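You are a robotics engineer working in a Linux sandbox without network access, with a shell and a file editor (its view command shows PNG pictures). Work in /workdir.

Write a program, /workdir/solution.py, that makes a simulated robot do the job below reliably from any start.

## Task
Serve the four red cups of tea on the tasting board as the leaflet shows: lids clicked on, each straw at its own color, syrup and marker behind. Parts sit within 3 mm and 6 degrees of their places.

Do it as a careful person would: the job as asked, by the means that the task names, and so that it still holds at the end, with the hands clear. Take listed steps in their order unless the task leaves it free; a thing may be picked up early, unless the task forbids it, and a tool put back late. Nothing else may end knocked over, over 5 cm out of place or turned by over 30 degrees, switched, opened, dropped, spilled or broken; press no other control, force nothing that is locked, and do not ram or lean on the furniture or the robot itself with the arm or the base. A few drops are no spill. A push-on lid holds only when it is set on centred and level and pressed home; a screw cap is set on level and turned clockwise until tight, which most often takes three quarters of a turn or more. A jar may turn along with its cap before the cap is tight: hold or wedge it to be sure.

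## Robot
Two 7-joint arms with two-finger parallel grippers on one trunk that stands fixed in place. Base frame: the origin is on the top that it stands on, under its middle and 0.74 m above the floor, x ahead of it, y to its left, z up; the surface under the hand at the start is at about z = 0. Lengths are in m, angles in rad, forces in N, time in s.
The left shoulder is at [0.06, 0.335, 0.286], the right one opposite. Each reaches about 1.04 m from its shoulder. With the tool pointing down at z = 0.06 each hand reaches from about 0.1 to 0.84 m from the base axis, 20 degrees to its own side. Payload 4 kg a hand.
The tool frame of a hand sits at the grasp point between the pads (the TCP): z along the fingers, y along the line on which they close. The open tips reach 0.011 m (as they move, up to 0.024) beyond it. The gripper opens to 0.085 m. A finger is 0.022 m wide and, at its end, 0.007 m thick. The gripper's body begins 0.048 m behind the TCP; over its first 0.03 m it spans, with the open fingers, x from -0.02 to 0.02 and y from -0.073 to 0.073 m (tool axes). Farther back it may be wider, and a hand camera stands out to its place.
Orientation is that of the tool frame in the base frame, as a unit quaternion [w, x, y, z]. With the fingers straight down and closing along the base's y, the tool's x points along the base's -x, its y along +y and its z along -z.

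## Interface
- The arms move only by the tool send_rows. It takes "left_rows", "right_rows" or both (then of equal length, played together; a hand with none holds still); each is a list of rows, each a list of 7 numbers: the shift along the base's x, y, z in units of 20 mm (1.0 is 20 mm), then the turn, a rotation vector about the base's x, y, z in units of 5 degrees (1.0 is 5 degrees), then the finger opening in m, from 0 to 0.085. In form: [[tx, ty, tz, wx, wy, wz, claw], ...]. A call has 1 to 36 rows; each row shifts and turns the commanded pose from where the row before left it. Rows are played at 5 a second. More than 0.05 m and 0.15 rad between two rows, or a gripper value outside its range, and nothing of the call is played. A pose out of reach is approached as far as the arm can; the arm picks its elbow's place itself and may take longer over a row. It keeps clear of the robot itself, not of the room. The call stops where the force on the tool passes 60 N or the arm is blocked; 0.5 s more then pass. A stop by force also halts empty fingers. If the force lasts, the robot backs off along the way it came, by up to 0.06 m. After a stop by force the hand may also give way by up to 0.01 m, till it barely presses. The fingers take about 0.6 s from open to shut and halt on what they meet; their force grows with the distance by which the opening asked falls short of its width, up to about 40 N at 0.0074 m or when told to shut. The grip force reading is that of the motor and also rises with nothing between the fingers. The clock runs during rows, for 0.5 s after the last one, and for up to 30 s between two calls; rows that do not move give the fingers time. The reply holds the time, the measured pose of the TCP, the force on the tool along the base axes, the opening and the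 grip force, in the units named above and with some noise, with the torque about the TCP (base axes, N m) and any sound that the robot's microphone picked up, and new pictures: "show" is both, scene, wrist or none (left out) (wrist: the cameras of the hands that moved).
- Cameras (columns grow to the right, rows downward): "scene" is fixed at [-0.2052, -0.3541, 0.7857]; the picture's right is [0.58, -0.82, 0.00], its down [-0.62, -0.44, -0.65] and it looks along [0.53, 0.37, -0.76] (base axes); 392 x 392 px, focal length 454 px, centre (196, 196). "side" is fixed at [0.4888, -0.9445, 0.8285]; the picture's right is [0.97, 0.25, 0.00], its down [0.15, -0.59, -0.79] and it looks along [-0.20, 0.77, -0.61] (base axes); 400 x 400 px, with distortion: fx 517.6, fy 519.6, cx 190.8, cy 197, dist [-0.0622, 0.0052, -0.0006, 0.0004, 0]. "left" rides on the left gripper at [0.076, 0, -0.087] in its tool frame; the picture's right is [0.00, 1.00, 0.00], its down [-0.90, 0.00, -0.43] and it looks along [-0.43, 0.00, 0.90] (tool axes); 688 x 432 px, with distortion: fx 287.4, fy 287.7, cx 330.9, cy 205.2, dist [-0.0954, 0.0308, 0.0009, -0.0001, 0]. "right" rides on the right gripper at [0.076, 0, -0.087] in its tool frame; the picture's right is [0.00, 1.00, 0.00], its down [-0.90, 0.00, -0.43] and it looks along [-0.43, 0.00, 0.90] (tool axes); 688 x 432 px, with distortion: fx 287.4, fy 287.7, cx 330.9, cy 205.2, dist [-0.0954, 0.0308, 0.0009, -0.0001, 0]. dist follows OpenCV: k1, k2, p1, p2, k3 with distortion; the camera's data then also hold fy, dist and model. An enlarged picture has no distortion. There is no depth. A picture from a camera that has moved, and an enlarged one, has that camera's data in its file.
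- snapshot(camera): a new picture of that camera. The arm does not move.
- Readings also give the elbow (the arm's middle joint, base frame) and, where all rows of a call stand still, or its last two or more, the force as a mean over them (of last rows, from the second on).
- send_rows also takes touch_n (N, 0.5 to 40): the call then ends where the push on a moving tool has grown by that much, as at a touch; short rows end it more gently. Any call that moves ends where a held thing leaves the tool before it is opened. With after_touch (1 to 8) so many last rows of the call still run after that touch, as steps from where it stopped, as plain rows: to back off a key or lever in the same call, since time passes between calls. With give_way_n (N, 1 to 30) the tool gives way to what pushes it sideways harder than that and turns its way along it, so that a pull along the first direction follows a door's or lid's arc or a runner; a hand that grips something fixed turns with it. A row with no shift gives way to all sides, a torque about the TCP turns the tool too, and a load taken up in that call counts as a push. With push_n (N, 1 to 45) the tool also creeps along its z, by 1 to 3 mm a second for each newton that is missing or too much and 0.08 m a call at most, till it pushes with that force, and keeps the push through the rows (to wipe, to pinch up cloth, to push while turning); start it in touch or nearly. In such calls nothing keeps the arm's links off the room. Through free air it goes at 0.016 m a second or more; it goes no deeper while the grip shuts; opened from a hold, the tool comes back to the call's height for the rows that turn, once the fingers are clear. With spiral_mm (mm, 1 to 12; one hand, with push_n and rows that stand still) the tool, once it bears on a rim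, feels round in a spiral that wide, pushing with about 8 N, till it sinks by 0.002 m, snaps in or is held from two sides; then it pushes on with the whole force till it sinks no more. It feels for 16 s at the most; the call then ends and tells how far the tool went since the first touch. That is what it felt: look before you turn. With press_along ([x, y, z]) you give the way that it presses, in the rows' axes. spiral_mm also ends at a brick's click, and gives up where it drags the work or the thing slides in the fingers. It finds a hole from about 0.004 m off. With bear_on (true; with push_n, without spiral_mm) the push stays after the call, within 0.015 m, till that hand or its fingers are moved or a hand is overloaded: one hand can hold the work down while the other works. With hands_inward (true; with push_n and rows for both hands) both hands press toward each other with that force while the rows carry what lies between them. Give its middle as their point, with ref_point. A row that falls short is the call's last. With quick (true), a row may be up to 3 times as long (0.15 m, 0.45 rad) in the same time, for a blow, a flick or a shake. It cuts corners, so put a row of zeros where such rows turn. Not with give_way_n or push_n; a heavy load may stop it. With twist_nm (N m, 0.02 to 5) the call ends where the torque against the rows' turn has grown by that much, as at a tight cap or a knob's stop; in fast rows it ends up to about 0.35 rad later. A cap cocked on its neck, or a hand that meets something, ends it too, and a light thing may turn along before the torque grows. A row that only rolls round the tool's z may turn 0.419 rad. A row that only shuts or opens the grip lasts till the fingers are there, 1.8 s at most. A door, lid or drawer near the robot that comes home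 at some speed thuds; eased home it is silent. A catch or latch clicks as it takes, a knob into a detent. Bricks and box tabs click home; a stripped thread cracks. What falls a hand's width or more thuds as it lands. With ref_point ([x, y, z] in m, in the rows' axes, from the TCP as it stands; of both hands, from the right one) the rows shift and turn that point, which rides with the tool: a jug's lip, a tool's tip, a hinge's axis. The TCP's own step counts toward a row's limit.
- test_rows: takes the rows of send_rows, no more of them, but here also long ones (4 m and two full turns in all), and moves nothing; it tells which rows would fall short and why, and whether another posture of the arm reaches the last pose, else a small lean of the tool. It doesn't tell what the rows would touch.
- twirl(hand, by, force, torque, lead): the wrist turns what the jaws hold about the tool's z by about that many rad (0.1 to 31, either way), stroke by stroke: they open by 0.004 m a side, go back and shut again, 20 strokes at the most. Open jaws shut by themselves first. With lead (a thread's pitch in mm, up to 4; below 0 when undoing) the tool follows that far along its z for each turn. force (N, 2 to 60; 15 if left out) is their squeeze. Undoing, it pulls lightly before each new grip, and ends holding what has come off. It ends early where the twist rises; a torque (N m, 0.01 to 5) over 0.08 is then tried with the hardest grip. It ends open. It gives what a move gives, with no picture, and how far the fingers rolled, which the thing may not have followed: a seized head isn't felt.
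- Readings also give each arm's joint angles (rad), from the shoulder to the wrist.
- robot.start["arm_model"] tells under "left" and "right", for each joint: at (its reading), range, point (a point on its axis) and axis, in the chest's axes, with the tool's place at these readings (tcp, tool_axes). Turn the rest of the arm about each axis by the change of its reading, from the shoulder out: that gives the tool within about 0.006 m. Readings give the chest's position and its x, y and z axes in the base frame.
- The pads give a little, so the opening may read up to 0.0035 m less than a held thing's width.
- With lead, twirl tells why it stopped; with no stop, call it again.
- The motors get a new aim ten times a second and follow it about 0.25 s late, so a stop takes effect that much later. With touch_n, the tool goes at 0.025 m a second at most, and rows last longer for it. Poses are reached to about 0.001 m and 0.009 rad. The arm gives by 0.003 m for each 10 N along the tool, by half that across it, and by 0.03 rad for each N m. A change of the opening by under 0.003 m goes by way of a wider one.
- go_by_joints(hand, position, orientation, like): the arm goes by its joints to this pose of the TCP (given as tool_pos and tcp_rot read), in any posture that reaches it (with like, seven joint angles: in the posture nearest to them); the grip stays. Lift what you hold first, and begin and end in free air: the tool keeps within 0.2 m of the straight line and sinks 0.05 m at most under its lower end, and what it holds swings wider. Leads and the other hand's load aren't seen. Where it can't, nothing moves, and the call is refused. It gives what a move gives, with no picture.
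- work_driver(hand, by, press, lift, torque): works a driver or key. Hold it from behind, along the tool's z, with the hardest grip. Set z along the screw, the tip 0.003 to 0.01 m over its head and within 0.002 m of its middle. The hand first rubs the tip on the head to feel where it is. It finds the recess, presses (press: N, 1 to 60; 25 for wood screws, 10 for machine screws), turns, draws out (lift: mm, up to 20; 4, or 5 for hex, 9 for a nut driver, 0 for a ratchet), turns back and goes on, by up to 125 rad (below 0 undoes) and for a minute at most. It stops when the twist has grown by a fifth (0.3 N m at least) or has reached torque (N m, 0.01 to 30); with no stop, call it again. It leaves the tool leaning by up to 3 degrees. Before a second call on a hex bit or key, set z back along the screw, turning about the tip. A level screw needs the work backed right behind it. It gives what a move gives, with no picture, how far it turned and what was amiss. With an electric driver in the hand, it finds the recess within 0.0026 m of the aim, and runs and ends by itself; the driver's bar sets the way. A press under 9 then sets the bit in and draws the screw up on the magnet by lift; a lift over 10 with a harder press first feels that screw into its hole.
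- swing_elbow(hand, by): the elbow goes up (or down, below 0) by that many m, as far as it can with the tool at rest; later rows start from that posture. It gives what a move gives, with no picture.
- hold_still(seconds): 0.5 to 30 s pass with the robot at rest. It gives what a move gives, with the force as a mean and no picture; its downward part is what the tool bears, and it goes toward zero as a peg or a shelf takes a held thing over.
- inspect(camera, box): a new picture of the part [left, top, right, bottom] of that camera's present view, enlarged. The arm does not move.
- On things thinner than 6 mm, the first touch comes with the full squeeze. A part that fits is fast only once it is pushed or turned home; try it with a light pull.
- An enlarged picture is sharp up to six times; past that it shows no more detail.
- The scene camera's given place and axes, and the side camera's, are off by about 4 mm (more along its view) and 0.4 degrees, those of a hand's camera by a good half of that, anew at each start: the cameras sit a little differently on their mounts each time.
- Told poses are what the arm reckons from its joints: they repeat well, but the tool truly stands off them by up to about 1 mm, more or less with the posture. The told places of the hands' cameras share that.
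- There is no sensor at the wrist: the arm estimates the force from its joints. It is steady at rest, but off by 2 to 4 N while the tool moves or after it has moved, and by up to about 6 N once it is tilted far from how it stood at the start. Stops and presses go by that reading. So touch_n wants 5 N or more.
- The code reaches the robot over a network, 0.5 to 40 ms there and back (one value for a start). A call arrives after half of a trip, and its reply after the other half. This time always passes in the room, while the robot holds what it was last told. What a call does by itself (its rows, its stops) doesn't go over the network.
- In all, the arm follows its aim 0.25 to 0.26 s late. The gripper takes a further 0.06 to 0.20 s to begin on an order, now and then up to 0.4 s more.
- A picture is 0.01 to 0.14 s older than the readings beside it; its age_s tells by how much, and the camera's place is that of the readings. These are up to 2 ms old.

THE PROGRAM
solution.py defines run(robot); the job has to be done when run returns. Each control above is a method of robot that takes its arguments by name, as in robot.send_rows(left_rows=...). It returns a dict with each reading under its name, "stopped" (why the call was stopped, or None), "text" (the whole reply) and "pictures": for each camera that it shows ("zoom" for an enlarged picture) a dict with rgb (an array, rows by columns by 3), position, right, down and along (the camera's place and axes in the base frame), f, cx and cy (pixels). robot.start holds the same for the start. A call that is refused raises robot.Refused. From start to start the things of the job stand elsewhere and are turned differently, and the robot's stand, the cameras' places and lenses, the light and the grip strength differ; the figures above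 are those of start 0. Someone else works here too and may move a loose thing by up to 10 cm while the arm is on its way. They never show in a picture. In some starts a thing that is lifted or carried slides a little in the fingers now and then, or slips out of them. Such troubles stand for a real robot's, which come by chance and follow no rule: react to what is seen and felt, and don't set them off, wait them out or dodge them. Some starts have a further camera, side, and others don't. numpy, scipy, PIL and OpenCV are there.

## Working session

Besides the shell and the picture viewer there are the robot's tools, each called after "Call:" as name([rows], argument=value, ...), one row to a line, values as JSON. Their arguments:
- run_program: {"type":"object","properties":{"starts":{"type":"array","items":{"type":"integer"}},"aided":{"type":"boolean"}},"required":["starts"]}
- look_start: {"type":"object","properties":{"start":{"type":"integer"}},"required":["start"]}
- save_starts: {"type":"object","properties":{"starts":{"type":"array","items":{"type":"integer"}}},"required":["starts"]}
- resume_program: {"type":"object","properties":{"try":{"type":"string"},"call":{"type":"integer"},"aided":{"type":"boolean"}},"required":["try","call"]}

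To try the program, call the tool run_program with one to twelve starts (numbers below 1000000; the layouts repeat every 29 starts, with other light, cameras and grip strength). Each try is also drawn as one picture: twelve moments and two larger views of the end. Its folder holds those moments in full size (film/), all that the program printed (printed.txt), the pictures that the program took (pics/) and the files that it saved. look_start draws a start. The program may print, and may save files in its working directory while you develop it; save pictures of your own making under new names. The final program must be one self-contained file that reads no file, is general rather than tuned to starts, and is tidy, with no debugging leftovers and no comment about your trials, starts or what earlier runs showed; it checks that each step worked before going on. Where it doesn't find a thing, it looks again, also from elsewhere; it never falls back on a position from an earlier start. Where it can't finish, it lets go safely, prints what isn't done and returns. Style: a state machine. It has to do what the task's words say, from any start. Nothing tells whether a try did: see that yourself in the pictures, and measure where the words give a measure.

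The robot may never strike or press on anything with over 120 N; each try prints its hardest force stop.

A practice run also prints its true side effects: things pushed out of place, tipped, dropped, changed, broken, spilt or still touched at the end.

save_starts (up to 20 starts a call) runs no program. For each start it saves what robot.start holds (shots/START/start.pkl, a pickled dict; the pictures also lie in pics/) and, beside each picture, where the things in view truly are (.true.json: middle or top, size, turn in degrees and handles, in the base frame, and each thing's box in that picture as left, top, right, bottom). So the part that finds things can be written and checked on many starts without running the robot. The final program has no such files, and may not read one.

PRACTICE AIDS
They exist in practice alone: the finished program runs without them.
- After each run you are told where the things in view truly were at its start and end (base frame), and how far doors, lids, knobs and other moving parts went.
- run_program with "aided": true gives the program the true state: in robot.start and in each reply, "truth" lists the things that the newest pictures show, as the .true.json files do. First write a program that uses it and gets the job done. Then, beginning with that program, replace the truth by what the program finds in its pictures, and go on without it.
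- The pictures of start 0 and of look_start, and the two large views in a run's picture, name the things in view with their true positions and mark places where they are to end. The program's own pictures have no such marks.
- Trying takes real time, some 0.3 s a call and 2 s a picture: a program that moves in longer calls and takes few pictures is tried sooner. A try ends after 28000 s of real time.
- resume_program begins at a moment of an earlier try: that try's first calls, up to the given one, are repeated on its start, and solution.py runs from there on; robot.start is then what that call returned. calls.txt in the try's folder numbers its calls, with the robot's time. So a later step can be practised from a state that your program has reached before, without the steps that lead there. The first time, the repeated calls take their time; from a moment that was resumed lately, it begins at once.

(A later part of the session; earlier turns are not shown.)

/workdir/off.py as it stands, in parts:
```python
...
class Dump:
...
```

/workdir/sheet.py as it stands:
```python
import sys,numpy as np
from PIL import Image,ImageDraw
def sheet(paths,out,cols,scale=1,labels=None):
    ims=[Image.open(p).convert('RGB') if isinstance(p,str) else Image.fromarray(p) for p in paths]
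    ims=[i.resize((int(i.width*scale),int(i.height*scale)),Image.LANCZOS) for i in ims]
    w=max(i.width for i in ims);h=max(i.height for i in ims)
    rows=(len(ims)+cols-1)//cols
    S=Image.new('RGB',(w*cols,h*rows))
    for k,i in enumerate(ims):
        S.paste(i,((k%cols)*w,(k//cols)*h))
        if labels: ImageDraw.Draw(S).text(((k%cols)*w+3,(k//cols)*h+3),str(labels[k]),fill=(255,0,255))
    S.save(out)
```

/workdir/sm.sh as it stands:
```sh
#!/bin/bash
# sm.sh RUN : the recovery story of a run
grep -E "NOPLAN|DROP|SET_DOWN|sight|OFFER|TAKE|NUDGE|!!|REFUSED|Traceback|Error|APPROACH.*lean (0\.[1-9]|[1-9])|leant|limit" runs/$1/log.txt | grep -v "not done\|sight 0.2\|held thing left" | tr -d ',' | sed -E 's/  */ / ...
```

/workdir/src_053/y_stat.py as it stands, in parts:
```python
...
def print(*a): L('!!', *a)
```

Call:
run_program(starts=[118,119,120,121,122,123,124,125,126,127,128,129])

```text
start 118: the program ran to its end; ended at 695 s after 480 calls; force stops 0; side effects: none; picture: runs/054_start118/film.png
truly, at the start (base frame, m): tasting board middle [0.29, -0.05, 0.016], turned -93.0 degrees; sample cup middle [0.435, 0.167, 0.049], turned -90.0 degrees; reusable straw middle [0.445, -0.23, 0.055], turned -90.0 degrees; sample cup middle [0.435, 0.092, 0.049], turned -90.0 degrees; reusable straw middle [0.445, -0.158, 0.055], turned -90.0 degrees; sample cup middle [0.435, 0.017, 0.049], turned -90.0 degrees; reusable straw middle [0.445, -0.266, 0.055], turned -90.0 degrees; sample cup middle [0.435, -0.058, 0.049], turned -90.0 degrees; reusable straw middle [0.445, -0.194, 0.055], turned -90.0 degrees; syrup bottle middle [0.203, -0.334, 0.038], turned -135.0 degrees; order marker middle [0.445, -0.302, 0.057],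 turned -90.0 degrees; cup lid middle [0.245, -0.264, 0.007], turned -94.0 degrees; cup lid middle [0.102, 0.076, 0.007], turned 121.0 degrees; cup lid middle [0.346, -0.306, 0.007], turned -94.0 degrees; cup lid middle [0.274, 0.197, 0.007], turned -126.0 degrees; leaflet middle [0.618, -0.017, 0.133], turned -89.0 degrees
truly, at the end (base frame, m): tasting board middle [0.29, -0.05, 0.016], turned -93.0 degrees; sample cup middle [0.27, 0.065, 0.043], turned -13.0 degrees; reusable straw middle [0.27, 0.065, 0.071], turned 0.0 degrees; sample cup middle [0.267, -0.011, 0.043], turned -153.0 degrees; reusable straw middle [0.267, -0.011, 0.071], turned 0.0 degrees; sample cup middle [0.263, -0.086, 0.043], turned -108.0 degrees; reusable straw middle [0.262, -0.086, 0.071], turned 0.0 degrees; sample cup middle [0.259, -0.161, 0.043], turned -45.0 degrees; reusable straw middle [0.259, -0.16, 0.071], turned 0.0 degrees; syrup bottle middle [0.335, 0.023, 0.052], turned 180.0 degrees; order marker middle [0.328, -0.126, 0.06], turned 104.0 degrees; cup lid middle [0.259, -0.161, 0.068], turned -95.0 degrees; cup lid middle [0.267, -0.011, 0.068], turned 46.0 degrees; cup lid middle [0.263, -0.086, 0.068], turned -154.0 degrees; cup lid middle [0.27, 0.065, 0.068], turned 85.0 degrees; muddler middle [0.31, -0.573, 0.053], turned -90.0 degrees
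searches 1
calls 480 views 106 clock 695.0 cpu 73 setbacks 0

start 119: the program ran to its end; ended at 565 s after 411 calls; force stops 0; side effects: none; picture: runs/054_start119/film.png
truly, at the start (base frame, m): tasting board middle [0.302, -0.027, 0.016], turned -88.0 degrees; sample cup middle [0.435, 0.168, 0.049], turned -90.0 degrees; reusable straw middle [0.445, -0.23, 0.055], turned -90.0 degrees; sample cup middle [0.435, 0.093, 0.049], turned -90.0 degrees; reusable straw middle [0.445, -0.158, 0.055], turned -90.0 degrees; sample cup middle [0.435, 0.018, 0.049], turned -90.0 degrees; reusable straw middle [0.445, -0.266, 0.055], turned -90.0 degrees; sample cup middle [0.435, -0.057, 0.049], turned -90.0 degrees; reusable straw middle [0.445, -0.194, 0.055], turned -90.0 degrees; syrup bottle middle [0.308, -0.354, 0.038], turned -84.0 degrees; order marker middle [0.445, -0.302, 0.057], turned -90.0 degrees; cup lid middle [0.159, -0.177, 0.007], turned -108.0 degrees; cup lid middle [0.177, 0.09, 0.007], turned -111.0 degrees; cup lid middle [0.317, -0.283, 0.007], turned -124.0 degrees; cup lid middle [0.321, 0.196, 0.007], turned -94.0 degrees; leaflet middle [0.615, -0.006, 0.133], turned -92.0 degrees
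truly, at the end (base frame, m): tasting board middle [0.302, -0.028, 0.016], turned -88.0 degrees; sample cup middle [0.274, 0.085, 0.043], turned -45.0 degrees; reusable straw middle [0.274, 0.086, 0.071], turned 0.0 degrees; sample cup middle [0.275, 0.011, 0.043], turned -90.0 degrees; reusable straw middle [0.275, 0.011, 0.071], turned -180.0 degrees; sample cup middle [0.278, -0.064, 0.043], turned -92.0 degrees; reusable straw middle [0.278, -0.065, 0.071], turned 0.0 degrees; sample cup middle [0.281, -0.141, 0.043], turned -153.0 degrees; reusable straw middle [0.281, -0.141, 0.071], turned -180.0 degrees; syrup bottle middle [0.342, 0.049, 0.052], turned -39.0 degrees; order marker middle [0.346, -0.101, 0.06], turned 105.0 degrees; cup lid middle [0.278, -0.064, 0.068], turned -48.0 degrees; cup lid middle [0.275, 0.011, 0.068], turned 129.0 degrees; cup lid middle [0.281, -0.141, 0.068], turned -124.0 degrees; cup lid middle [0.274, 0.085, 0.068], turned -170.0 degrees; bearing bridge middle [0.285, 0.475, 0.112], turned -90.0 degrees
searches 0
calls 411 views 97 clock 565.5 cpu 57 setbacks 0

start 120: the program ran to its end; ended at 562 s after 414 calls; force stops 0; side effects: none; picture: runs/054_start120/film.png
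truly, at the start (base frame, m): tasting board middle [0.237, 0.003, 0.016], turned -92.0 degrees; sample cup middle [0.385, 0.218, 0.049], turned -90.0 degrees; reusable straw middle [0.395, -0.18, 0.055], turned -90.0 degrees; sample cup middle [0.385, 0.143, 0.049], turned -90.0 degrees; reusable straw middle [0.395, -0.108, 0.055], turned -90.0 degrees; sample cup middle [0.385, 0.068, 0.049], turned -90.0 degrees; reusable straw middle [0.395, -0.216, 0.055], turned -90.0 degrees; sample cup middle [0.385, -0.007, 0.049], turned -90.0 degrees; reusable straw middle [0.395, -0.144, 0.055], turned -90.0 degrees; syrup bottle middle [0.358, -0.186, 0.038], turned -104.0 degrees; order marker middle [0.395, -0.252, 0.057], turned -90.0 degrees; cup lid middle [0.143, -0.236, 0.007], turned -122.0 degrees; cup lid middle [0.108, 0.096, 0.007], turned -60.0 degrees; cup lid middle [0.281, -0.248, 0.007], turned -77.0 degrees; cup lid middle [0.183, 0.248, 0.007], turned -101.0 degrees; leaflet middle [0.551, 0.091, 0.133], turned -97.0 degrees
truly, at the end (base frame, m): tasting board middle [0.237, 0.003, 0.016], turned -92.0 degrees; sample cup middle [0.214, 0.118, 0.043], turned 150.0 degrees; reusable straw middle [0.214, 0.117, 0.071], turned 165.0 degrees; sample cup middle [0.212, 0.043, 0.043], turned -72.0 degrees; reusable straw middle [0.212, 0.043, 0.071], turned -90.0 degrees; sample cup middle [0.211, -0.034, 0.043], turned -153.0 degrees; reusable straw middle [0.211, -0.034, 0.071], turned 0.0 degrees; sample cup middle [0.207, -0.108, 0.043], turned -30.0 degrees; reusable straw middle [0.207, -0.108, 0.071], turned 180.0 degrees; syrup bottle middle [0.282, 0.076, 0.052], turned 1.0 degrees; order marker middle [0.276, -0.073, 0.06], turned 90.0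 degrees; cup lid middle [0.207, -0.108, 0.068], turned -63.0 degrees; cup lid middle [0.212, 0.043, 0.068], turned -135.0 degrees; cup lid middle [0.211, -0.034, 0.068], turned -17.0 degrees; cup lid middle [0.214, 0.118, 0.068], turned -131.0 degrees; thumb knob middle [0.235, 0.581, 0.123], turned -90.0 degrees
searches 0
calls 414 views 97 clock 561.7 cpu 60 setbacks 0

start 121: the program ran to its end; ended at 653 s after 471 calls; force stops 0; side effects: none; picture: runs/054_start121/film.png
truly, at the start (base frame, m): tasting board middle [0.251, -0.293, 0.016], turned -86.0 degrees; sample cup middle [0.385, -0.083, 0.049], turned -90.0 degrees; reusable straw middle [0.395, -0.48, 0.055], turned -90.0 degrees; sample cup middle [0.385, -0.158, 0.049], turned -90.0 degrees; reusable straw middle [0.395, -0.408, 0.055], turned -90.0 degrees; sample cup middle [0.384, -0.231, 0.049], turned -94.0 degrees; reusable straw middle [0.395, -0.516, 0.055], turned -90.0 degrees; sample cup middle [0.385, -0.308, 0.049], turned -90.0 degrees; reusable straw middle [0.395, -0.444, 0.055], turned -90.0 degrees; syrup bottle middle [0.082, -0.625, 0.038], turned 169.0 degrees; order marker middle [0.395, -0.552, 0.057], turned -90.0 degrees; cup lid middle [0.068, -0.467, 0.007], turned -104.0 degrees; cup lid middle [0.067, -0.09, 0.007], turned -63.0 degrees; cup lid middle [0.213, -0.519, 0.007], turned -70.0 degrees; cup lid middle [0.254, -0.051, 0.007], turned -81.0 degrees; thumb knob middle [0.235, 0.169, 0.123], turned -90.0 degrees
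truly, at the end (base frame, m): tasting board middle [0.251, -0.293, 0.016], turned -86.0 degrees; sample cup middle [0.218, -0.183, 0.043], turned -30.0 degrees; reusable straw middle [0.218, -0.183, 0.071], turned 0.0 degrees; sample cup middle [0.224, -0.258, 0.043], turned -150.0 degrees; reusable straw middle [0.224, -0.258, 0.071], turned 0.0 degrees; sample cup middle [0.228, -0.332, 0.043], turned -79.0 degrees; reusable straw middle [0.228, -0.332, 0.071], turned 135.0 degrees; sample cup middle [0.233, -0.407, 0.043], turned -90.0 degrees; reusable straw middle [0.233, -0.407, 0.071], turned -75.0 degrees; syrup bottle middle [0.287, -0.215, 0.052], turned -71.0 degrees; order marker middle [0.299, -0.364, 0.06], turned 90.0 degrees; cup lid middle [0.228, -0.332, 0.068], turned -104.0 degrees; cup lid middle [0.224, -0.258, 0.068], turned 27.0 degrees; cup lid middle [0.233, -0.407, 0.068], turned -40.0 degrees; cup lid middle [0.218, -0.183, 0.068], turned -81.0 degrees; dropper bottle middle [0.26, -0.765, 0.038], turned -90.0 degrees
insert: the blue straw stopped short of its place
searches 1
calls 471 views 110 clock 653.0 cpu 58 setbacks 1

start 122: the program ran to its end; ended at 717 s after 498 calls; force stops 0; side effects: none; picture: runs/054_start122/film.png
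truly, at the start (base frame, m): tasting board middle [0.201, -0.1, 0.016], turned -90.0 degrees; sample cup middle [0.335, 0.118, 0.049], turned -90.0 degrees; reusable straw middle [0.345, -0.28, 0.055], turned -90.0 degrees; sample cup middle [0.335, 0.043, 0.049], turned -90.0 degrees; reusable straw middle [0.345, -0.208, 0.055], turned -90.0 degrees; sample cup middle [0.335, -0.032, 0.049], turned -90.0 degrees; reusable straw middle [0.345, -0.316, 0.055], turned -90.0 degrees; sample cup middle [0.335, -0.107, 0.049], turned -90.0 degrees; reusable straw middle [0.345, -0.244, 0.055], turned -90.0 degrees; syrup bottle middle [0.482, -0.41, 0.038], turned -90.0 degrees; order marker middle [0.345, -0.352, 0.057], turned -90.0 degrees; cup lid middle [-0.004, -0.214, 0.007], turned -118.0 degrees; cup lid middle [0.122, 0.139, 0.007], turned -83.0 degrees; cup lid middle [0.269, -0.331, 0.007], turned -101.0 degrees; cup lid middle [0.2, 0.115, 0.007], turned -85.0 degrees; leaflet middle [0.512, -0.078, 0.133], turned -88.0 degrees
truly, at the end (base frame, m): tasting board middle [0.201, -0.1, 0.016], turned -90.0 degrees; sample cup middle [0.178, 0.014, 0.043], turned -46.0 degrees; reusable straw middle [0.178, 0.014, 0.071], turned 15.0 degrees; sample cup middle [0.177, -0.063, 0.043], turned -155.0 degrees; reusable straw middle [0.177, -0.063, 0.071], turned 132.0 degrees; sample cup middle [0.177, -0.137, 0.043], turned -94.0 degrees; reusable straw middle [0.288, -0.17, 0.003], turned 4.0 degrees; sample cup middle [0.175, -0.213, 0.043], turned 15.0 degrees; reusable straw middle [0.175, -0.212, 0.071], turned -84.0 degrees; syrup bottle middle [0.245, -0.024, 0.052], turned 120.0 degrees; order marker middle [0.243, -0.174, 0.06], turned -45.0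 degrees; cup lid middle [0.177, -0.137, 0.068], turned 2.0 degrees; cup lid middle [0.177, -0.063, 0.068], turned -158.0 degrees; cup lid middle [0.175, -0.213, 0.068], turned -131.0 degrees; cup lid middle [0.178, 0.014, 0.068], turned -70.0 degrees; thumb knob middle [0.185, 0.481, 0.123], turned -90.0 degrees
grasp: the left arm stopped: stopped in row 6 (left hand): the held thing left the tool; the commanded pose is now the measured one
carry: the right arm stopped: stopped in row 1 (right hand): the held thing left the tool; the commanded pose is now the measured one
carry: the right arm stopped: stopped in row 26 (right hand): the held thing left the tool; the commanded pose is now the measured one
not done: the blue straw
searches 3
calls 498 views 121 clock 716.8 cpu 94 setbacks 3

start 123: the program ran to its end; ended at 630 s after 452 calls; force stops 0; side effects: none; picture: runs/054_start123/film.png
truly, at the start (base frame, m): tasting board middle [0.261, -0.008, 0.016], turned -88.0 degrees; sample cup middle [0.385, 0.218, 0.049], turned -90.0 degrees; reusable straw middle [0.395, -0.18, 0.055], turned -90.0 degrees; sample cup middle [0.385, 0.143, 0.049], turned -90.0 degrees; reusable straw middle [0.395, -0.108, 0.055], turned -90.0 degrees; sample cup middle [0.385, 0.068, 0.049], turned -90.0 degrees; reusable straw middle [0.395, -0.216, 0.055], turned -90.0 degrees; sample cup middle [0.385, -0.007, 0.049], turned -90.0 degrees; reusable straw middle [0.395, -0.144, 0.055], turned -90.0 degrees; syrup bottle middle [0.32, -0.341, 0.038], turned 113.0 degrees; order marker middle [0.395, -0.252, 0.057], turned -90.0 degrees; cup lid middle [0.17, -0.23, 0.007], turned -102.0 degrees; cup lid middle [0.181, 0.226, 0.007],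 turned -100.0 degrees; cup lid middle [0.293, -0.225, 0.007], turned -18.0 degrees; cup lid middle [0.259, 0.209, 0.007], turned -94.0 degrees; leaflet middle [0.553, 0.087, 0.133], turned -85.0 degrees
truly, at the end (base frame, m): tasting board middle [0.261, -0.008, 0.016], turned -88.0 degrees; sample cup middle [0.23, 0.104, 0.043], turned 150.0 degrees; reusable straw middle [0.23, 0.105, 0.071], turned 150.0 degrees; sample cup middle [0.235, 0.03, 0.043], turned -91.0 degrees; reusable straw middle [0.234, 0.031, 0.071], turned -90.0 degrees; sample cup middle [0.238, -0.046, 0.043], turned -91.0 degrees; reusable straw middle [0.238, -0.046, 0.071], turned 0.0 degrees; sample cup middle [0.241, -0.122, 0.043], turned -152.0 degrees; reusable straw middle [0.241, -0.123, 0.071], turned 180.0 degrees; syrup bottle middle [0.3, 0.069, 0.052], turned 158.0 degrees; order marker middle [0.306, -0.081, 0.06], turned 90.0 degrees; cup lid middle [0.238, -0.046, 0.068], turned -145.0 degrees; cup lid middle [0.235, 0.03, 0.068], turned 125.0 degrees; cup lid middle [0.241, -0.122, 0.068], turned -92.0 degrees; cup lid middle [0.23, 0.104, 0.068], turned -79.0 degrees; thumb knob middle [0.235, 0.581, 0.123], turned -90.0 degrees
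searches 1
calls 452 views 106 clock 629.5 cpu 69 setbacks 0

start 124: the program ran to its end; ended at 561 s after 415 calls; force stops 0; side effects: none; picture: runs/054_start124/film.png
truly, at the start (base frame, m): tasting board middle [0.229, 0.01, 0.016], turned -86.0 degrees; sample cup middle [0.385, 0.218, 0.049], turned -90.0 degrees; reusable straw middle [0.395, -0.18, 0.055], turned -90.0 degrees; sample cup middle [0.385, 0.143, 0.049], turned -90.0 degrees; reusable straw middle [0.395, -0.108, 0.055], turned -90.0 degrees; sample cup middle [0.385, 0.068, 0.049], turned -90.0 degrees; reusable straw middle [0.395, -0.216, 0.055], turned -90.0 degrees; sample cup middle [0.385, -0.009, 0.049], turned -91.0 degrees; reusable straw middle [0.395, -0.144, 0.055], turned -90.0 degrees; syrup bottle middle [0.44, -0.134, 0.038], turned -32.0 degrees; order marker middle [0.395, -0.252, 0.057], turned -90.0 degrees; cup lid middle [0.082, -0.122, 0.007], turned 27.0 degrees; cup lid middle [0.066, 0.127, 0.007], turned -103.0 degrees; cup lid middle [0.287, -0.224, 0.007], turned -92.0 degrees; cup lid middle [0.249, 0.251, 0.007], turned -19.0 degrees; leaflet middle [0.579, 0.005, 0.133], turned -90.0 degrees
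truly, at the end (base frame, m): tasting board middle [0.229, 0.01, 0.016], turned -86.0 degrees; sample cup middle [0.194, 0.12, 0.043], turned 151.0 degrees; reusable straw middle [0.194, 0.12, 0.071], turned 0.0 degrees; sample cup middle [0.201, 0.047, 0.043], turned -91.0 degrees; reusable straw middle [0.2, 0.046, 0.071], turned -90.0 degrees; sample cup middle [0.208, -0.028, 0.043], turned -94.0 degrees; reusable straw middle [0.208, -0.029, 0.071], turned 0.0 degrees; sample cup middle [0.213, -0.105, 0.043], turned -153.0 degrees; reusable straw middle [0.213, -0.104, 0.071], turned 30.0 degrees; syrup bottle middle [0.266, 0.087, 0.052], turned -32.0 degrees; order marker middle [0.277, -0.062, 0.06], turned 90.0 degrees; cup lid middle [0.208, -0.028, 0.068], turned 9.0 degrees; cup lid middle [0.201, 0.047, 0.068], turned -120.0 degrees; cup lid middle [0.213, -0.105, 0.068], turned -92.0 degrees; cup lid middle [0.194, 0.12, 0.068], turned -19.0 degrees; thumb knob middle [0.235, 0.581, 0.123], turned -90.0 degrees
searches 0
calls 415 views 97 clock 561.3 cpu 56 setbacks 0

start 125: the program ran to its end; ended at 600 s after 442 calls; force stops 0; side effects: none; picture: runs/054_start125/film.png
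truly, at the start (base frame, m): tasting board middle [0.29, 0.008, 0.016], turned -93.0 degrees; sample cup middle [0.435, 0.218, 0.049], turned -90.0 degrees; reusable straw middle [0.445, -0.18, 0.055], turned -90.0 degrees; sample cup middle [0.435, 0.143, 0.049], turned -90.0 degrees; reusable straw middle [0.445, -0.108, 0.055], turned -90.0 degrees; sample cup middle [0.433, 0.068, 0.049], turned -86.0 degrees; reusable straw middle [0.445, -0.216, 0.055], turned -90.0 degrees; sample cup middle [0.435, -0.007, 0.049], turned -90.0 degrees; reusable straw middle [0.445, -0.144, 0.055], turned -90.0 degrees; syrup bottle middle [0.073, -0.139, 0.038], turned -47.0 degrees; order marker middle [0.445, -0.252, 0.057], turned -90.0 degrees; cup lid middle [0.195, -0.224, 0.007], turned 53.0 degrees; cup lid middle [0.14, 0.13, 0.007], turned -117.0 degrees; cup lid middle [0.375, -0.219, 0.007], turned -117.0 degrees; cup lid middle [0.206, 0.258, 0.007], turned -62.0 degrees; leaflet middle [0.582, -0.026, 0.133], turned -88.0 degrees
truly, at the end (base frame, m): tasting board middle [0.29, 0.008, 0.016], turned -93.0 degrees; sample cup middle [0.271, 0.122, 0.043], turned -58.0 degrees; reusable straw middle [0.271, 0.122, 0.071], turned 165.0 degrees; sample cup middle [0.267, 0.048, 0.043], turned -153.0 degrees; reusable straw middle [0.267, 0.048, 0.071], turned -90.0 degrees; sample cup middle [0.263, -0.029, 0.043], turned -101.0 degrees; reusable straw middle [0.263, -0.029, 0.071], turned 0.0 degrees; sample cup middle [0.259, -0.104, 0.043], turned -31.0 degrees; reusable straw middle [0.259, -0.104, 0.071], turned -180.0 degrees; syrup bottle middle [0.337, 0.081, 0.052], turned -47.0 degrees; order marker middle [0.328, -0.069, 0.06], turned 90.0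 degrees; cup lid middle [0.259, -0.104, 0.068], turned 23.0 degrees; cup lid middle [0.267, 0.048, 0.068], turned 108.0 degrees; cup lid middle [0.263, -0.029, 0.068], turned -87.0 degrees; cup lid middle [0.271, 0.122, 0.068], turned 133.0 degrees; bearing bridge middle [0.285, 0.525, 0.112], turned -90.0 degrees
searches 0
calls 442 views 97 clock 600.1 cpu 55 setbacks 0

start 126: the program ran to its end; ended at 581 s after 424 calls; force stops 0; side effects: none; picture: runs/054_start126/film.png
truly, at the start (base frame, m): tasting board middle [0.22, -0.058, 0.016], turned -88.0 degrees; sample cup middle [0.385, 0.167, 0.049], turned -96.0 degrees; reusable straw middle [0.395, -0.23, 0.055], turned -90.0 degrees; sample cup middle [0.385, 0.093, 0.049], turned -90.0 degrees; reusable straw middle [0.395, -0.158, 0.055], turned -90.0 degrees; sample cup middle [0.385, 0.018, 0.049], turned -90.0 degrees; reusable straw middle [0.395, -0.266, 0.055], turned -90.0 degrees; sample cup middle [0.385, -0.057, 0.049], turned -90.0 degrees; reusable straw middle [0.395, -0.194, 0.055], turned -90.0 degrees; syrup bottle middle [0.337, -0.141, 0.038], turned -101.0 degrees; order marker middle [0.395, -0.302, 0.057], turned -90.0 degrees; cup lid middle [0.188, -0.266, 0.007], turned -70.0 degrees; cup lid middle [0.183, 0.191, 0.007], turned -57.0 degrees; cup lid middle [0.277, -0.299, 0.007], turned -120.0 degrees; cup lid middle [0.268, 0.166, 0.007], turned 6.0 degrees; leaflet middle [0.558, -0.057, 0.133], turned -92.0 degrees
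truly, at the end (base frame, m): tasting board middle [0.22, -0.058, 0.016], turned -88.0 degrees; sample cup middle [0.192, 0.055, 0.043], turned -37.0 degrees; reusable straw middle [0.192, 0.055, 0.071], turned 180.0 degrees; sample cup middle [0.193, -0.02, 0.043], turned -93.0 degrees; reusable straw middle [0.193, -0.02, 0.071], turned -90.0 degrees; sample cup middle [0.197, -0.096, 0.043], turned -92.0 degrees; reusable straw middle [0.197, -0.096, 0.071], turned 30.0 degrees; sample cup middle [0.199, -0.172, 0.043], turned -151.0 degrees; reusable straw middle [0.198, -0.172, 0.071], turned -180.0 degrees; syrup bottle middle [0.26, 0.018, 0.052], turned -101.0 degrees; order marker middle [0.264, -0.131, 0.06], turned 120.0 degrees; cup lid middle [0.199, -0.172, 0.068], turned -130.0 degrees; cup lid middle [0.192, 0.055, 0.068], turned 153.0 degrees; cup lid middle [0.197, -0.096, 0.068], turned -120.0 degrees; cup lid middle [0.193, -0.02, 0.068], turned -85.0 degrees; thumb knob middle [0.235, 0.531, 0.123], turned -90.0 degrees
searches 0
calls 424 views 97 clock 581.2 cpu 54 setbacks 0

start 127: the program ran to its end; ended at 592 s after 411 calls; force stops 0; side effects: none; picture: runs/054_start127/film.png
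truly, at the start (base frame, m): tasting board middle [0.241, -0.082, 0.016], turned -93.0 degrees; sample cup middle [0.434, 0.119, 0.049], turned -88.0 degrees; reusable straw middle [0.445, -0.28, 0.055], turned -90.0 degrees; sample cup middle [0.435, 0.043, 0.049], turned -90.0 degrees; reusable straw middle [0.445, -0.208, 0.055], turned -90.0 degrees; sample cup middle [0.435, -0.032, 0.049], turned -90.0 degrees; reusable straw middle [0.445, -0.316, 0.055], turned -90.0 degrees; sample cup middle [0.435, -0.107, 0.049], turned -90.0 degrees; reusable straw middle [0.445, -0.244, 0.055], turned -90.0 degrees; syrup bottle middle [0.378, -0.385, 0.038], turned -128.0 degrees; order marker middle [0.445, -0.352, 0.057], turned -90.0 degrees; cup lid middle [0.186, -0.329, 0.007], turned -91.0 degrees; cup lid middle [0.096, 0.11, 0.007], turned -7.0 degrees; cup lid middle [0.271, -0.33, 0.007], turned -75.0 degrees; cup lid middle [0.246, 0.163, 0.007], turned -54.0 degrees; leaflet middle [0.593, -0.134, 0.133], turned -90.0 degrees
truly, at the end (base frame, m): tasting board middle [0.241, -0.082, 0.016], turned -93.0 degrees; sample cup middle [0.22, 0.033, 0.043], turned -28.0 degrees; reusable straw middle [0.22, 0.034, 0.071], turned 0.0 degrees; sample cup middle [0.218, -0.042, 0.043], turned -153.0 degrees; reusable straw middle [0.218, -0.042, 0.071], turned -180.0 degrees; sample cup middle [0.214, -0.119, 0.043], turned -105.0 degrees; reusable straw middle [0.214, -0.119, 0.071], turned 15.0 degrees; sample cup middle [0.212, -0.193, 0.043], turned -30.0 degrees; reusable straw middle [0.212, -0.192, 0.071], turned 30.0 degrees; syrup bottle middle [0.287, -0.008, 0.052], turned 67.0 degrees; order marker middle [0.28, -0.159, 0.06], turned 105.0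 degrees; cup lid middle [0.212, -0.193, 0.068], turned -76.0 degrees; cup lid middle [0.218, -0.042, 0.068], turned 7.0 degrees; cup lid middle [0.214, -0.119, 0.068], turned -150.0 degrees; cup lid middle [0.22, 0.033, 0.068], turned 141.0 degrees; thumb knob middle [0.285, 0.481, 0.123], turned -90.0 degrees
searches 0
calls 411 views 97 clock 592.1 cpu 50 setbacks 0

start 128: the program ran to its end; ended at 574 s after 413 calls; force stops 0; side effects: none; picture: runs/054_start128/film.png
truly, at the start (base frame, m): tasting board middle [0.15, 0.016, 0.016], turned -91.0 degrees; sample cup middle [0.335, 0.218, 0.049], turned -90.0 degrees; reusable straw middle [0.345, -0.18, 0.055], turned -90.0 degrees; sample cup middle [0.335, 0.142, 0.049], turned -92.0 degrees; reusable straw middle [0.345, -0.108, 0.055], turned -90.0 degrees; sample cup middle [0.335, 0.068, 0.049], turned -90.0 degrees; reusable straw middle [0.345, -0.216, 0.055], turned -90.0 degrees; sample cup middle [0.335, -0.007, 0.049], turned -90.0 degrees; reusable straw middle [0.345, -0.144, 0.055], turned -90.0 degrees; syrup bottle middle [0.386, -0.072, 0.038], turned -170.0 degrees; order marker middle [0.345, -0.252, 0.057], turned -90.0 degrees; cup lid middle [0.073, -0.235, 0.007], turned -111.0 degrees; cup lid middle [0.013, 0.124, 0.007], turned -119.0 degrees; cup lid middle [0.271, -0.209, 0.007], turned 160.0 degrees; cup lid middle [0.231, 0.227, 0.007], turned -87.0 degrees; leaflet middle [0.529, 0.005, 0.133], turned -90.0 degrees
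truly, at the end (base frame, m): tasting board middle [0.15, 0.016, 0.016], turned -91.0 degrees; sample cup middle [0.127, 0.13, 0.043], turned 26.0 degrees; reusable straw middle [0.126, 0.13, 0.071], turned 0.0 degrees; sample cup middle [0.124, 0.055, 0.043], turned 70.0 degrees; reusable straw middle [0.124, 0.056, 0.071], turned -90.0 degrees; sample cup middle [0.122, -0.022, 0.043], turned -135.0 degrees; reusable straw middle [0.122, -0.022, 0.071], turned -15.0 degrees; sample cup middle [0.12, -0.097, 0.043], turned -33.0 degrees; reusable straw middle [0.12, -0.097, 0.071], turned 165.0 degrees; syrup bottle middle [0.194, 0.089, 0.052], turned -170.0 degrees; order marker middle [0.189, -0.061, 0.06], turned 105.0 degrees; cup lid middle [0.122, -0.022, 0.068], turned 174.0 degrees; cup lid middle [0.124, 0.055, 0.068], turned 165.0 degrees; cup lid middle [0.12, -0.097, 0.068], turned -95.0 degrees; cup lid middle [0.127, 0.13, 0.068], turned -74.0 degrees; thumb knob middle [0.185, 0.581, 0.123], turned -90.0 degrees
searches 0
calls 413 views 97 clock 574.4 cpu 52 setbacks 0

start 129: the program ran to its end; ended at 577 s after 445 calls; force stops 0; side effects: none; picture: runs/054_start129/film.png
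truly, at the start (base frame, m): tasting board middle [0.298, -0.006, 0.016], turned -85.0 degrees; sample cup middle [0.435, 0.217, 0.049], turned -90.0 degrees; reusable straw middle [0.445, -0.18, 0.055], turned -90.0 degrees; sample cup middle [0.435, 0.142, 0.049], turned -90.0 degrees; reusable straw middle [0.445, -0.108, 0.055], turned -90.0 degrees; sample cup middle [0.435, 0.067, 0.049], turned -90.0 degrees; reusable straw middle [0.445, -0.216, 0.055], turned -90.0 degrees; sample cup middle [0.435, -0.008, 0.049], turned -90.0 degrees; reusable straw middle [0.445, -0.144, 0.055], turned -90.0 degrees; syrup bottle middle [0.119, -0.112, 0.038], turned 86.0 degrees; order marker middle [0.445, -0.252, 0.057], turned -90.0 degrees; cup lid middle [0.168, -0.186, 0.007], turned -98.0 degrees; cup lid middle [0.129, 0.223, 0.007], turned -125.0 degrees; cup lid middle [0.342, -0.236, 0.007], turned -97.0 degrees; cup lid middle [0.28, 0.256, 0.007], turned -42.0 degrees; thumb knob middle [0.285, 0.469, 0.123], turned -90.0 degrees
truly, at the end (base frame, m): tasting board middle [0.298, -0.006, 0.016], turned -85.0 degrees; sample cup middle [0.262, 0.105, 0.043], turned -42.0 degrees; reusable straw middle [0.261, 0.106, 0.071], turned 0.0 degrees; sample cup middle [0.27, 0.029, 0.043], turned -93.0 degrees; reusable straw middle [0.27, 0.03, 0.071], turned -90.0 degrees; sample cup middle [0.276, -0.046, 0.043], turned -95.0 degrees; reusable straw middle [0.276, -0.046, 0.071], turned 0.0 degrees; sample cup middle [0.283, -0.121, 0.043], turned -153.0 degrees; reusable straw middle [0.283, -0.121, 0.071], turned 0.0 degrees; syrup bottle middle [0.332, 0.073, 0.052], turned 26.0 degrees; order marker middle [0.346, -0.076, 0.06], turned 90.0 degrees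; cup lid middle [0.276, -0.046, 0.068], turned -116.0 degrees; cup lid middle [0.27, 0.029, 0.068], turned -140.0 degrees; cup lid middle [0.283, -0.121, 0.068], turned -82.0 degrees; cup lid middle [0.262, 0.105, 0.068], turned -43.0 degrees; bearing bridge middle [0.285, 0.525, 0.112], turned -90.0 degrees
searches 0
calls 445 views 97 clock 577.0 cpu 55 setbacks 0
```

```bash
cd /workdir && ./sm.sh 054_start122 170; echo; ./sm.sh 054_start121; echo; ./sm.sh 054_start118; ./sm.sh 054_start123; grep -n "NOPLAN" runs/054_start122/log.txt | head -3; python3 - <<'EOF'
from off import *
D=Dump('054_start122')
print([(i,v['state']) for i,v in enumerate(D.d['views']) if v['state']=='search'])
EOF
```

```text
 418.1 sight 0.05 straw [69 70 71 72] 0.77 [346.2 -207.0 53.8] lean 180 
 492.5 sight 0.05 straw [79 80 81 82] 0.86 [345.3 -208.5 53.1] lean 0 
 619.3 sight 0.05 straw [101 102 103 104] 0.67 [288.6 -172.0 3.2] lean 90 
 619.3 NOPLAN straw [288.6 -172.0 3.2] lean 90
 665.0 NOPLAN straw [288.6 -172.0 3.2] lean 90
 694.4 NOPLAN straw [288.6 -172.0 3.2] lean 90

 301.4 SET_DOWN
 373.9 sight 0.05 lid [57 58 59 60] 0.78 [251.0 -529.2 6.8] lean 0 
 542.5 !! insert: the blue straw stopped short of its place

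 291.1 sight 0.05 lid [44 45 46 47] 0.8 [201.3 223.5 6.0] lean 0 
 356.7 sight 0.05 lid [56 57 58 59] 0.83 [203.7 -310.1 6.2] lean 0 
529: 619.3    NOPLAN straw [288.6, -172.0, 3.2] lean 90
561: 665.0    NOPLAN straw [288.6, -172.0, 3.2] lean 90
595: 694.4    NOPLAN straw [288.6, -172.0, 3.2] lean 90
[(65, 'search'), (66, 'search'), (67, 'search'), (68, 'search'), (69, 'search'), (70, 'search'), (71, 'search'), (72, 'search'), (75, 'search'), (76, 'search'), (77, 'search'), (78, 'search'), (79, 'search'), (80, 'search'), (81, 'search'), (82, 'search'), (97, 'search'), (98, 'search'), (99, 'search'), (100, 'search'), (101, 'search'), (102, 'search'), (103, 'search'), (104, 'search')]
```

View /workdir/runs/054_start122/film.png

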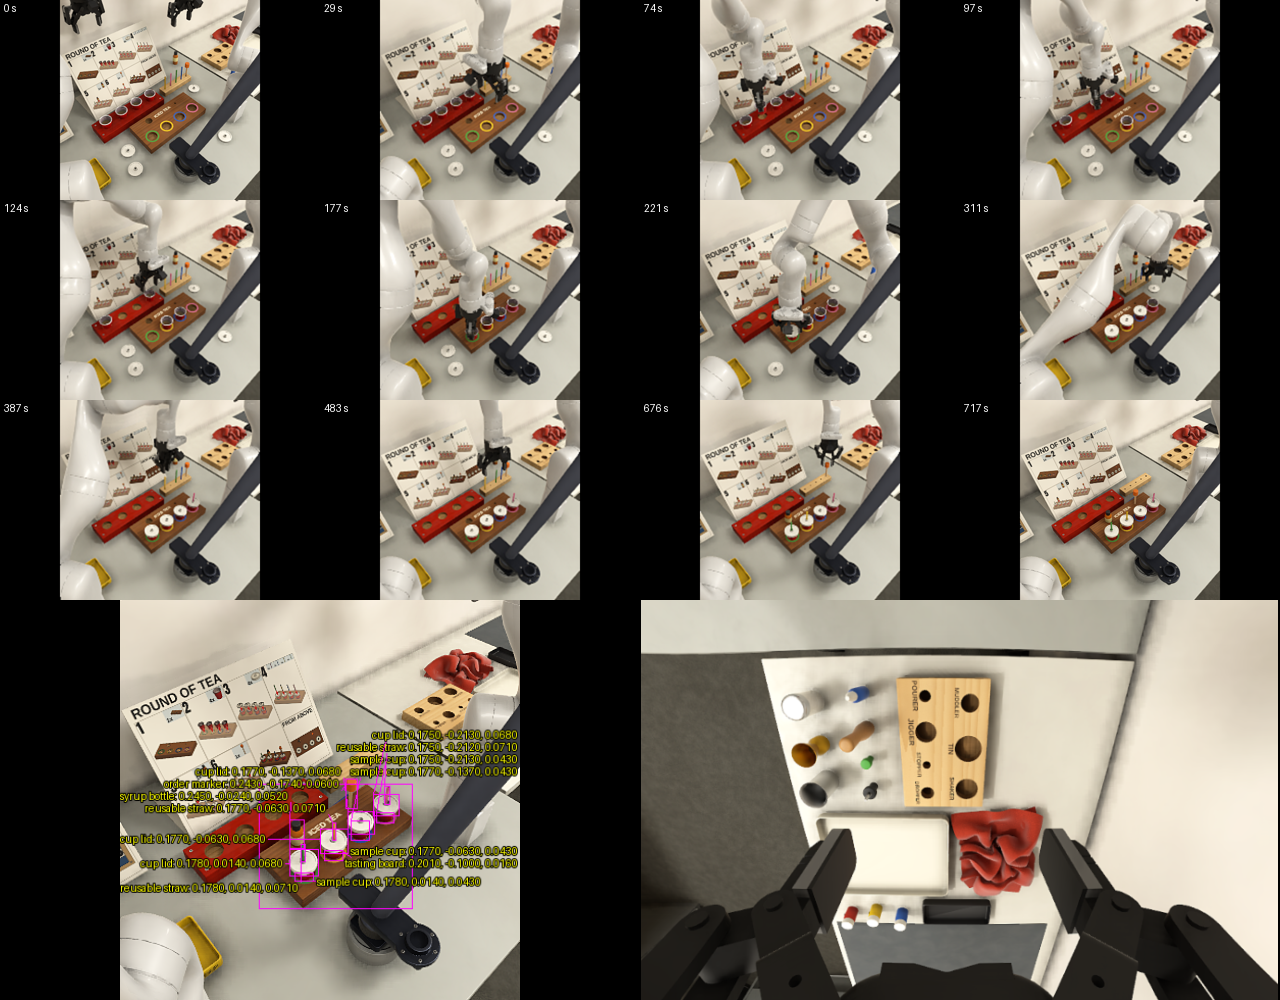

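```bash
cd /workdir && python3 dv.py 054_start122 2 1.0 101:x 102:x 103:x 104:x; sed -n 395,430p runs/054_start122/log.txt | cut -c1-200; cat scn.py; grep -n "may_roll" -B3 -A6 src/g_scene.py | head -60
```

```text
 436.7    #315 go_by_joints  [345.6, 603.1, 360.0] el [0.115, 0.3899, 0.699] [-0.76, 0.19, 0.01, 1.47, -0.0, 1.48, 2.35] 
 436.7 APPROACH the yellow straw right cost 0.7 yaw 3.14 slant 0.0 h 0.075 [346.2, -207.0, 6.3] lean 0.0
 440.4    #317 r 15r [345.8, -206.6, 151.5] F [0.2, 2.0, -1.8] w 0.0175 0.1 el 0.69 [0.91, 0.26, 0.61, 2.18, -0.22, 0.76, -0.15]  
 440.4    fit straw [73] 0.9 [346.1, -208.8, 6.2] d [-0.1, -1.7, -0.2] lean [0.0, 0.0] 
 440.4    colour yellow {'blue': 0.0, 'pink': 0.0, 'green': 0.0, 'yellow': 1.0}
 440.4 GRASP
 441.4    #319 r 2r [346.7, -208.7, 151.6] F [0.2, 2.2, -1.6] w 0.0175 0.1 el 0.69   
 444.2    #320 r 11r [346.7, -208.8, 102.4] F [-0.7, 1.0, -1.1] w 0.0175 0.1 el 0.67 [0.83, 0.39, 0.55, 2.25, -0.36, 0.59, -0.01] {'touch_n': 6} 
 444.2    fit straw [74] 0.85 [345.6, -208.5, 5.9] d [-0.5, 0.2, -0.3] lean [0.0, 0.0] 
 444.2    fit straw [74, 73] 0.85 [346.1, -208.7, 6.5] d [0.6, -0.1, 0.5] lean [0.0, 0.0] 
 445.2    #322 r 2r [346.6, -208.6, 101.1] F [-0.5, 1.6, -0.6] w 0.0175 0.0 el 0.67   
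 446.3    #323 r 1r [346.6, -208.6, 101.1] F [-0.7, 1.5, -0.6] w 0.0059 32.1 el 0.67   
 448.0    #324 r 6r [346.0, -208.8, 136.9] F [1.2, 1.6, -1.1] w 0.0 27.3 el 0.69   
 448.0 CARRY
 448.9    #326 r 27r [345.8, -209.0, 136.5] F [1.0, 1.0, -0.8] w 0.0 26.8 el 0.69 [0.89, 0.3, 0.61, 2.21, -0.26, 0.7, -0.1]  stopped in row 1 (right hand): the held thing left the tool; the commanded 
 448.9 !! carry: the right arm stopped: stopped in row 1 (right hand): the held thing left the tool; the commanded pose is now the measured one
 448.9 RECOVER
 449.8    #327 r 1r [345.8, -208.9, 136.5] F [0.8, 0.9, -1.1] w 0.0178 0.2 el 0.69   
 449.8 SEARCH
 450.9    #328 r 3r [345.7, -208.8, 156.7] F [1.7, 0.6, -1.2] w 0.0178 0.0 el 0.69   
 456.9    #330 r 27r [270.6, -222.6, 194.4] F [-1.2, 2.2, -1.1] w 0.0851 0.0 el 0.7 [0.69, 0.19, 0.49, 2.13, -0.25, 1.13, 2.79]  
 459.1    #333 r 8r [370.3, -248.8, 194.6] F [0.3, 1.4, -2.6] w 0.0851 0.0 el 0.69   
 462.3    #336 r 13r [405.7, -126.9, 213.4] F [1.2, 1.3, -1.2] w 0.0851 0.0 el 0.67 [1.14, 0.39, 0.84, 1.82, -0.33, 1.08, 0.96]  
 466.6    #339 r 18r [416.1, -284.1, 213.2] F [-0.9, 1.6, -1.9] w 0.0851 0.0 el 0.65 [1.12, 0.52, 1.43, 1.95, -0.56, 1.17, -0.32]  
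 466.6    fit board [75, 76, 77, 78] 0.81 [176.0, -100.9, 31.3] d [-0.1, -1.7, -0.7] lean [0.0, 0.0] 
 466.6    sight 0.2 straw [75, 76, 77, 78] 0.81 [345.6, -208.3, 54.4] lean 179 
 476.5    #342 r 25r [347.9, -597.2, 360.3] F [0.9, 2.3, -1.0] w 0.0851 0.1 el 0.69 [-0.04, 0.24, 0.92, 1.5, -0.19, 1.5, 2.55]  
 479.7    #343 go_by_joints  [347.2, -596.8, 360.1] el [0.1131, -0.3879, 0.6989] [-0.76, 0.19, -0.0, 1.48, -0.0, 1.47, 2.33] 
 483.1    #345 r 14r [305.8, -225.9, 152.4] F [0.4, 0.9, -1.9] w 0.0851 0.0 el 0.69 [-0.13, 0.28, -0.52, 2.17, 0.06, 0.84, 2.42]  
 485.3    #348 r 8r [370.4, -248.3, 144.3] F [-1.4, 1.8, -2.7] w 0.0851 0.0 el 0.67   
 488.3    #351 r 12r [361.4, -173.6, 153.1] F [-0.8, -0.6, 0.4] w 0.0847 0.1 el 0.69 [0.32, 0.23, -0.07, 2.19, -0.15, 0.61, 0.87]  
 492.5    #354 r 18r [389.0, -286.3, 163.0] F [2.1, -0.2, -2.5] w 0.0851 0.1 el 0.69 [0.42, 0.26, 0.36, 2.1, -0.13, 0.8, -0.54]  
 492.5    sight 0.05 straw [79, 80, 81, 82] 0.86 [345.3, -208.5, 53.1] lean 0 
 492.5 CHOOSE
 492.5 APPROACH the yellow straw right cost 2.3 yaw 3.14 slant 0.0 h 0.075 [345.3, -208.5, 5.6] lean 0.0
 500.4    #357 r 7r [345.4, -208.5, 149.9] F [2.6, -0.3, -1.3] w 0.0185 0.1 el 0.69   
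# scenes for offline planning tests
from off import *
import os
class Rob:
    Refused=RuntimeError
    def __init__(s,n): s.start=pickle.load(open(f'shots/{n}/start.pkl','rb'))
def scene_of(run):
    f=f'runs/{run}/scene.pkl'
    D=Dump(run)
    if not os.path.exists(f):
        vs=[D.view(n) for n in range(len(D.d['views'])) if D.d['views'][n]['state']=='survey']
        sc=Scene(); sc.track_board(vs[-3:]); sc.take_stock(vs)
        pickle.dump(dict(board=(sc.board.foot,sc.board.axes),stands=[vars(b) for b in sc.stands],parts=[(p.kind.name,p.label,p.body.foot,p.body.axes) for p in sc.parts],
          clutter=sc.clutter.tree.data,seats=[s.label for s in sc.seats if s.kind is STRAWS]),open(f,'wb'))
    d=pickle.load(open(f,'rb')); sc=Scene(); K={k.name:k for k in LEAFLET_ORDER}
    sc.board=Body(BOARD,*d['board']); sc.stands=[Block(**b) for b in d['stands']]
    sc.parts=[Part(K[k],Body(K[k].shape,f,a),l) for k,l,f,a in d['parts']]
    r=sc.stands[0]; sc.leaflets=Leaflets(r.centre+0.045*level(r.yaw),level(r.yaw))
    sc.clutter=Clutter.__new__(Clutter); sc.clutter.tree=spatial.cKDTree(d['clutter'])
    hole=lambda sh,sp: Body(sh,np.array([*sp,0.0]))
    sc.seats=[Seat('bottle',SYRUP,hole=hole(BIG_HOLE,BIG_HOLE_SPOT)),Seat('marker',MARKERS,hole=hole(SMALL_HOLE,SMALL_HOLE_SPOT))]
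    for i,(sp,c) in enumerate(zip(RING_SPOTS,d['seats'])):
        cup=Seat('cup',CUPS,i,hole=hole(RING,sp)); lid=Seat('lid',LIDS,below=cup); sc.seats+=[cup,lid,Seat('straw',STRAWS,c,below=lid)]
    rob=Rob(0); arms=[Arm(rob,'right'),Arm(rob,'left')]
    for a in arms: a.pos,a.axes=a.rest.pos,a.rest.axes
    return sc,Planner(sc,arms)
def fill(sc,kind,count=4):
    for seat in [s for s in sc.seats if s.kind is kind and not s.part][:count]:
        p=[p for p in sc.free_parts(kind) if p.label==seat.label][0]
        p.body=Body(kind.shape,sc.target(seat).foot+kind.home*UP); seat.part=p
77-        return self.body.lean > 0.09
78-
79-    @property
80:    def may_roll(self):
81-        return self.body.lean > 1.0 and self.kind in (STRAWS, SYRUP, MARKERS)
82-
83-    @property
84-    def block(self):
85-        body = self.body
86-        return Block(body.middle, body.surface()[:, 2].max(), max(body.shape.radius, 0.004),
```

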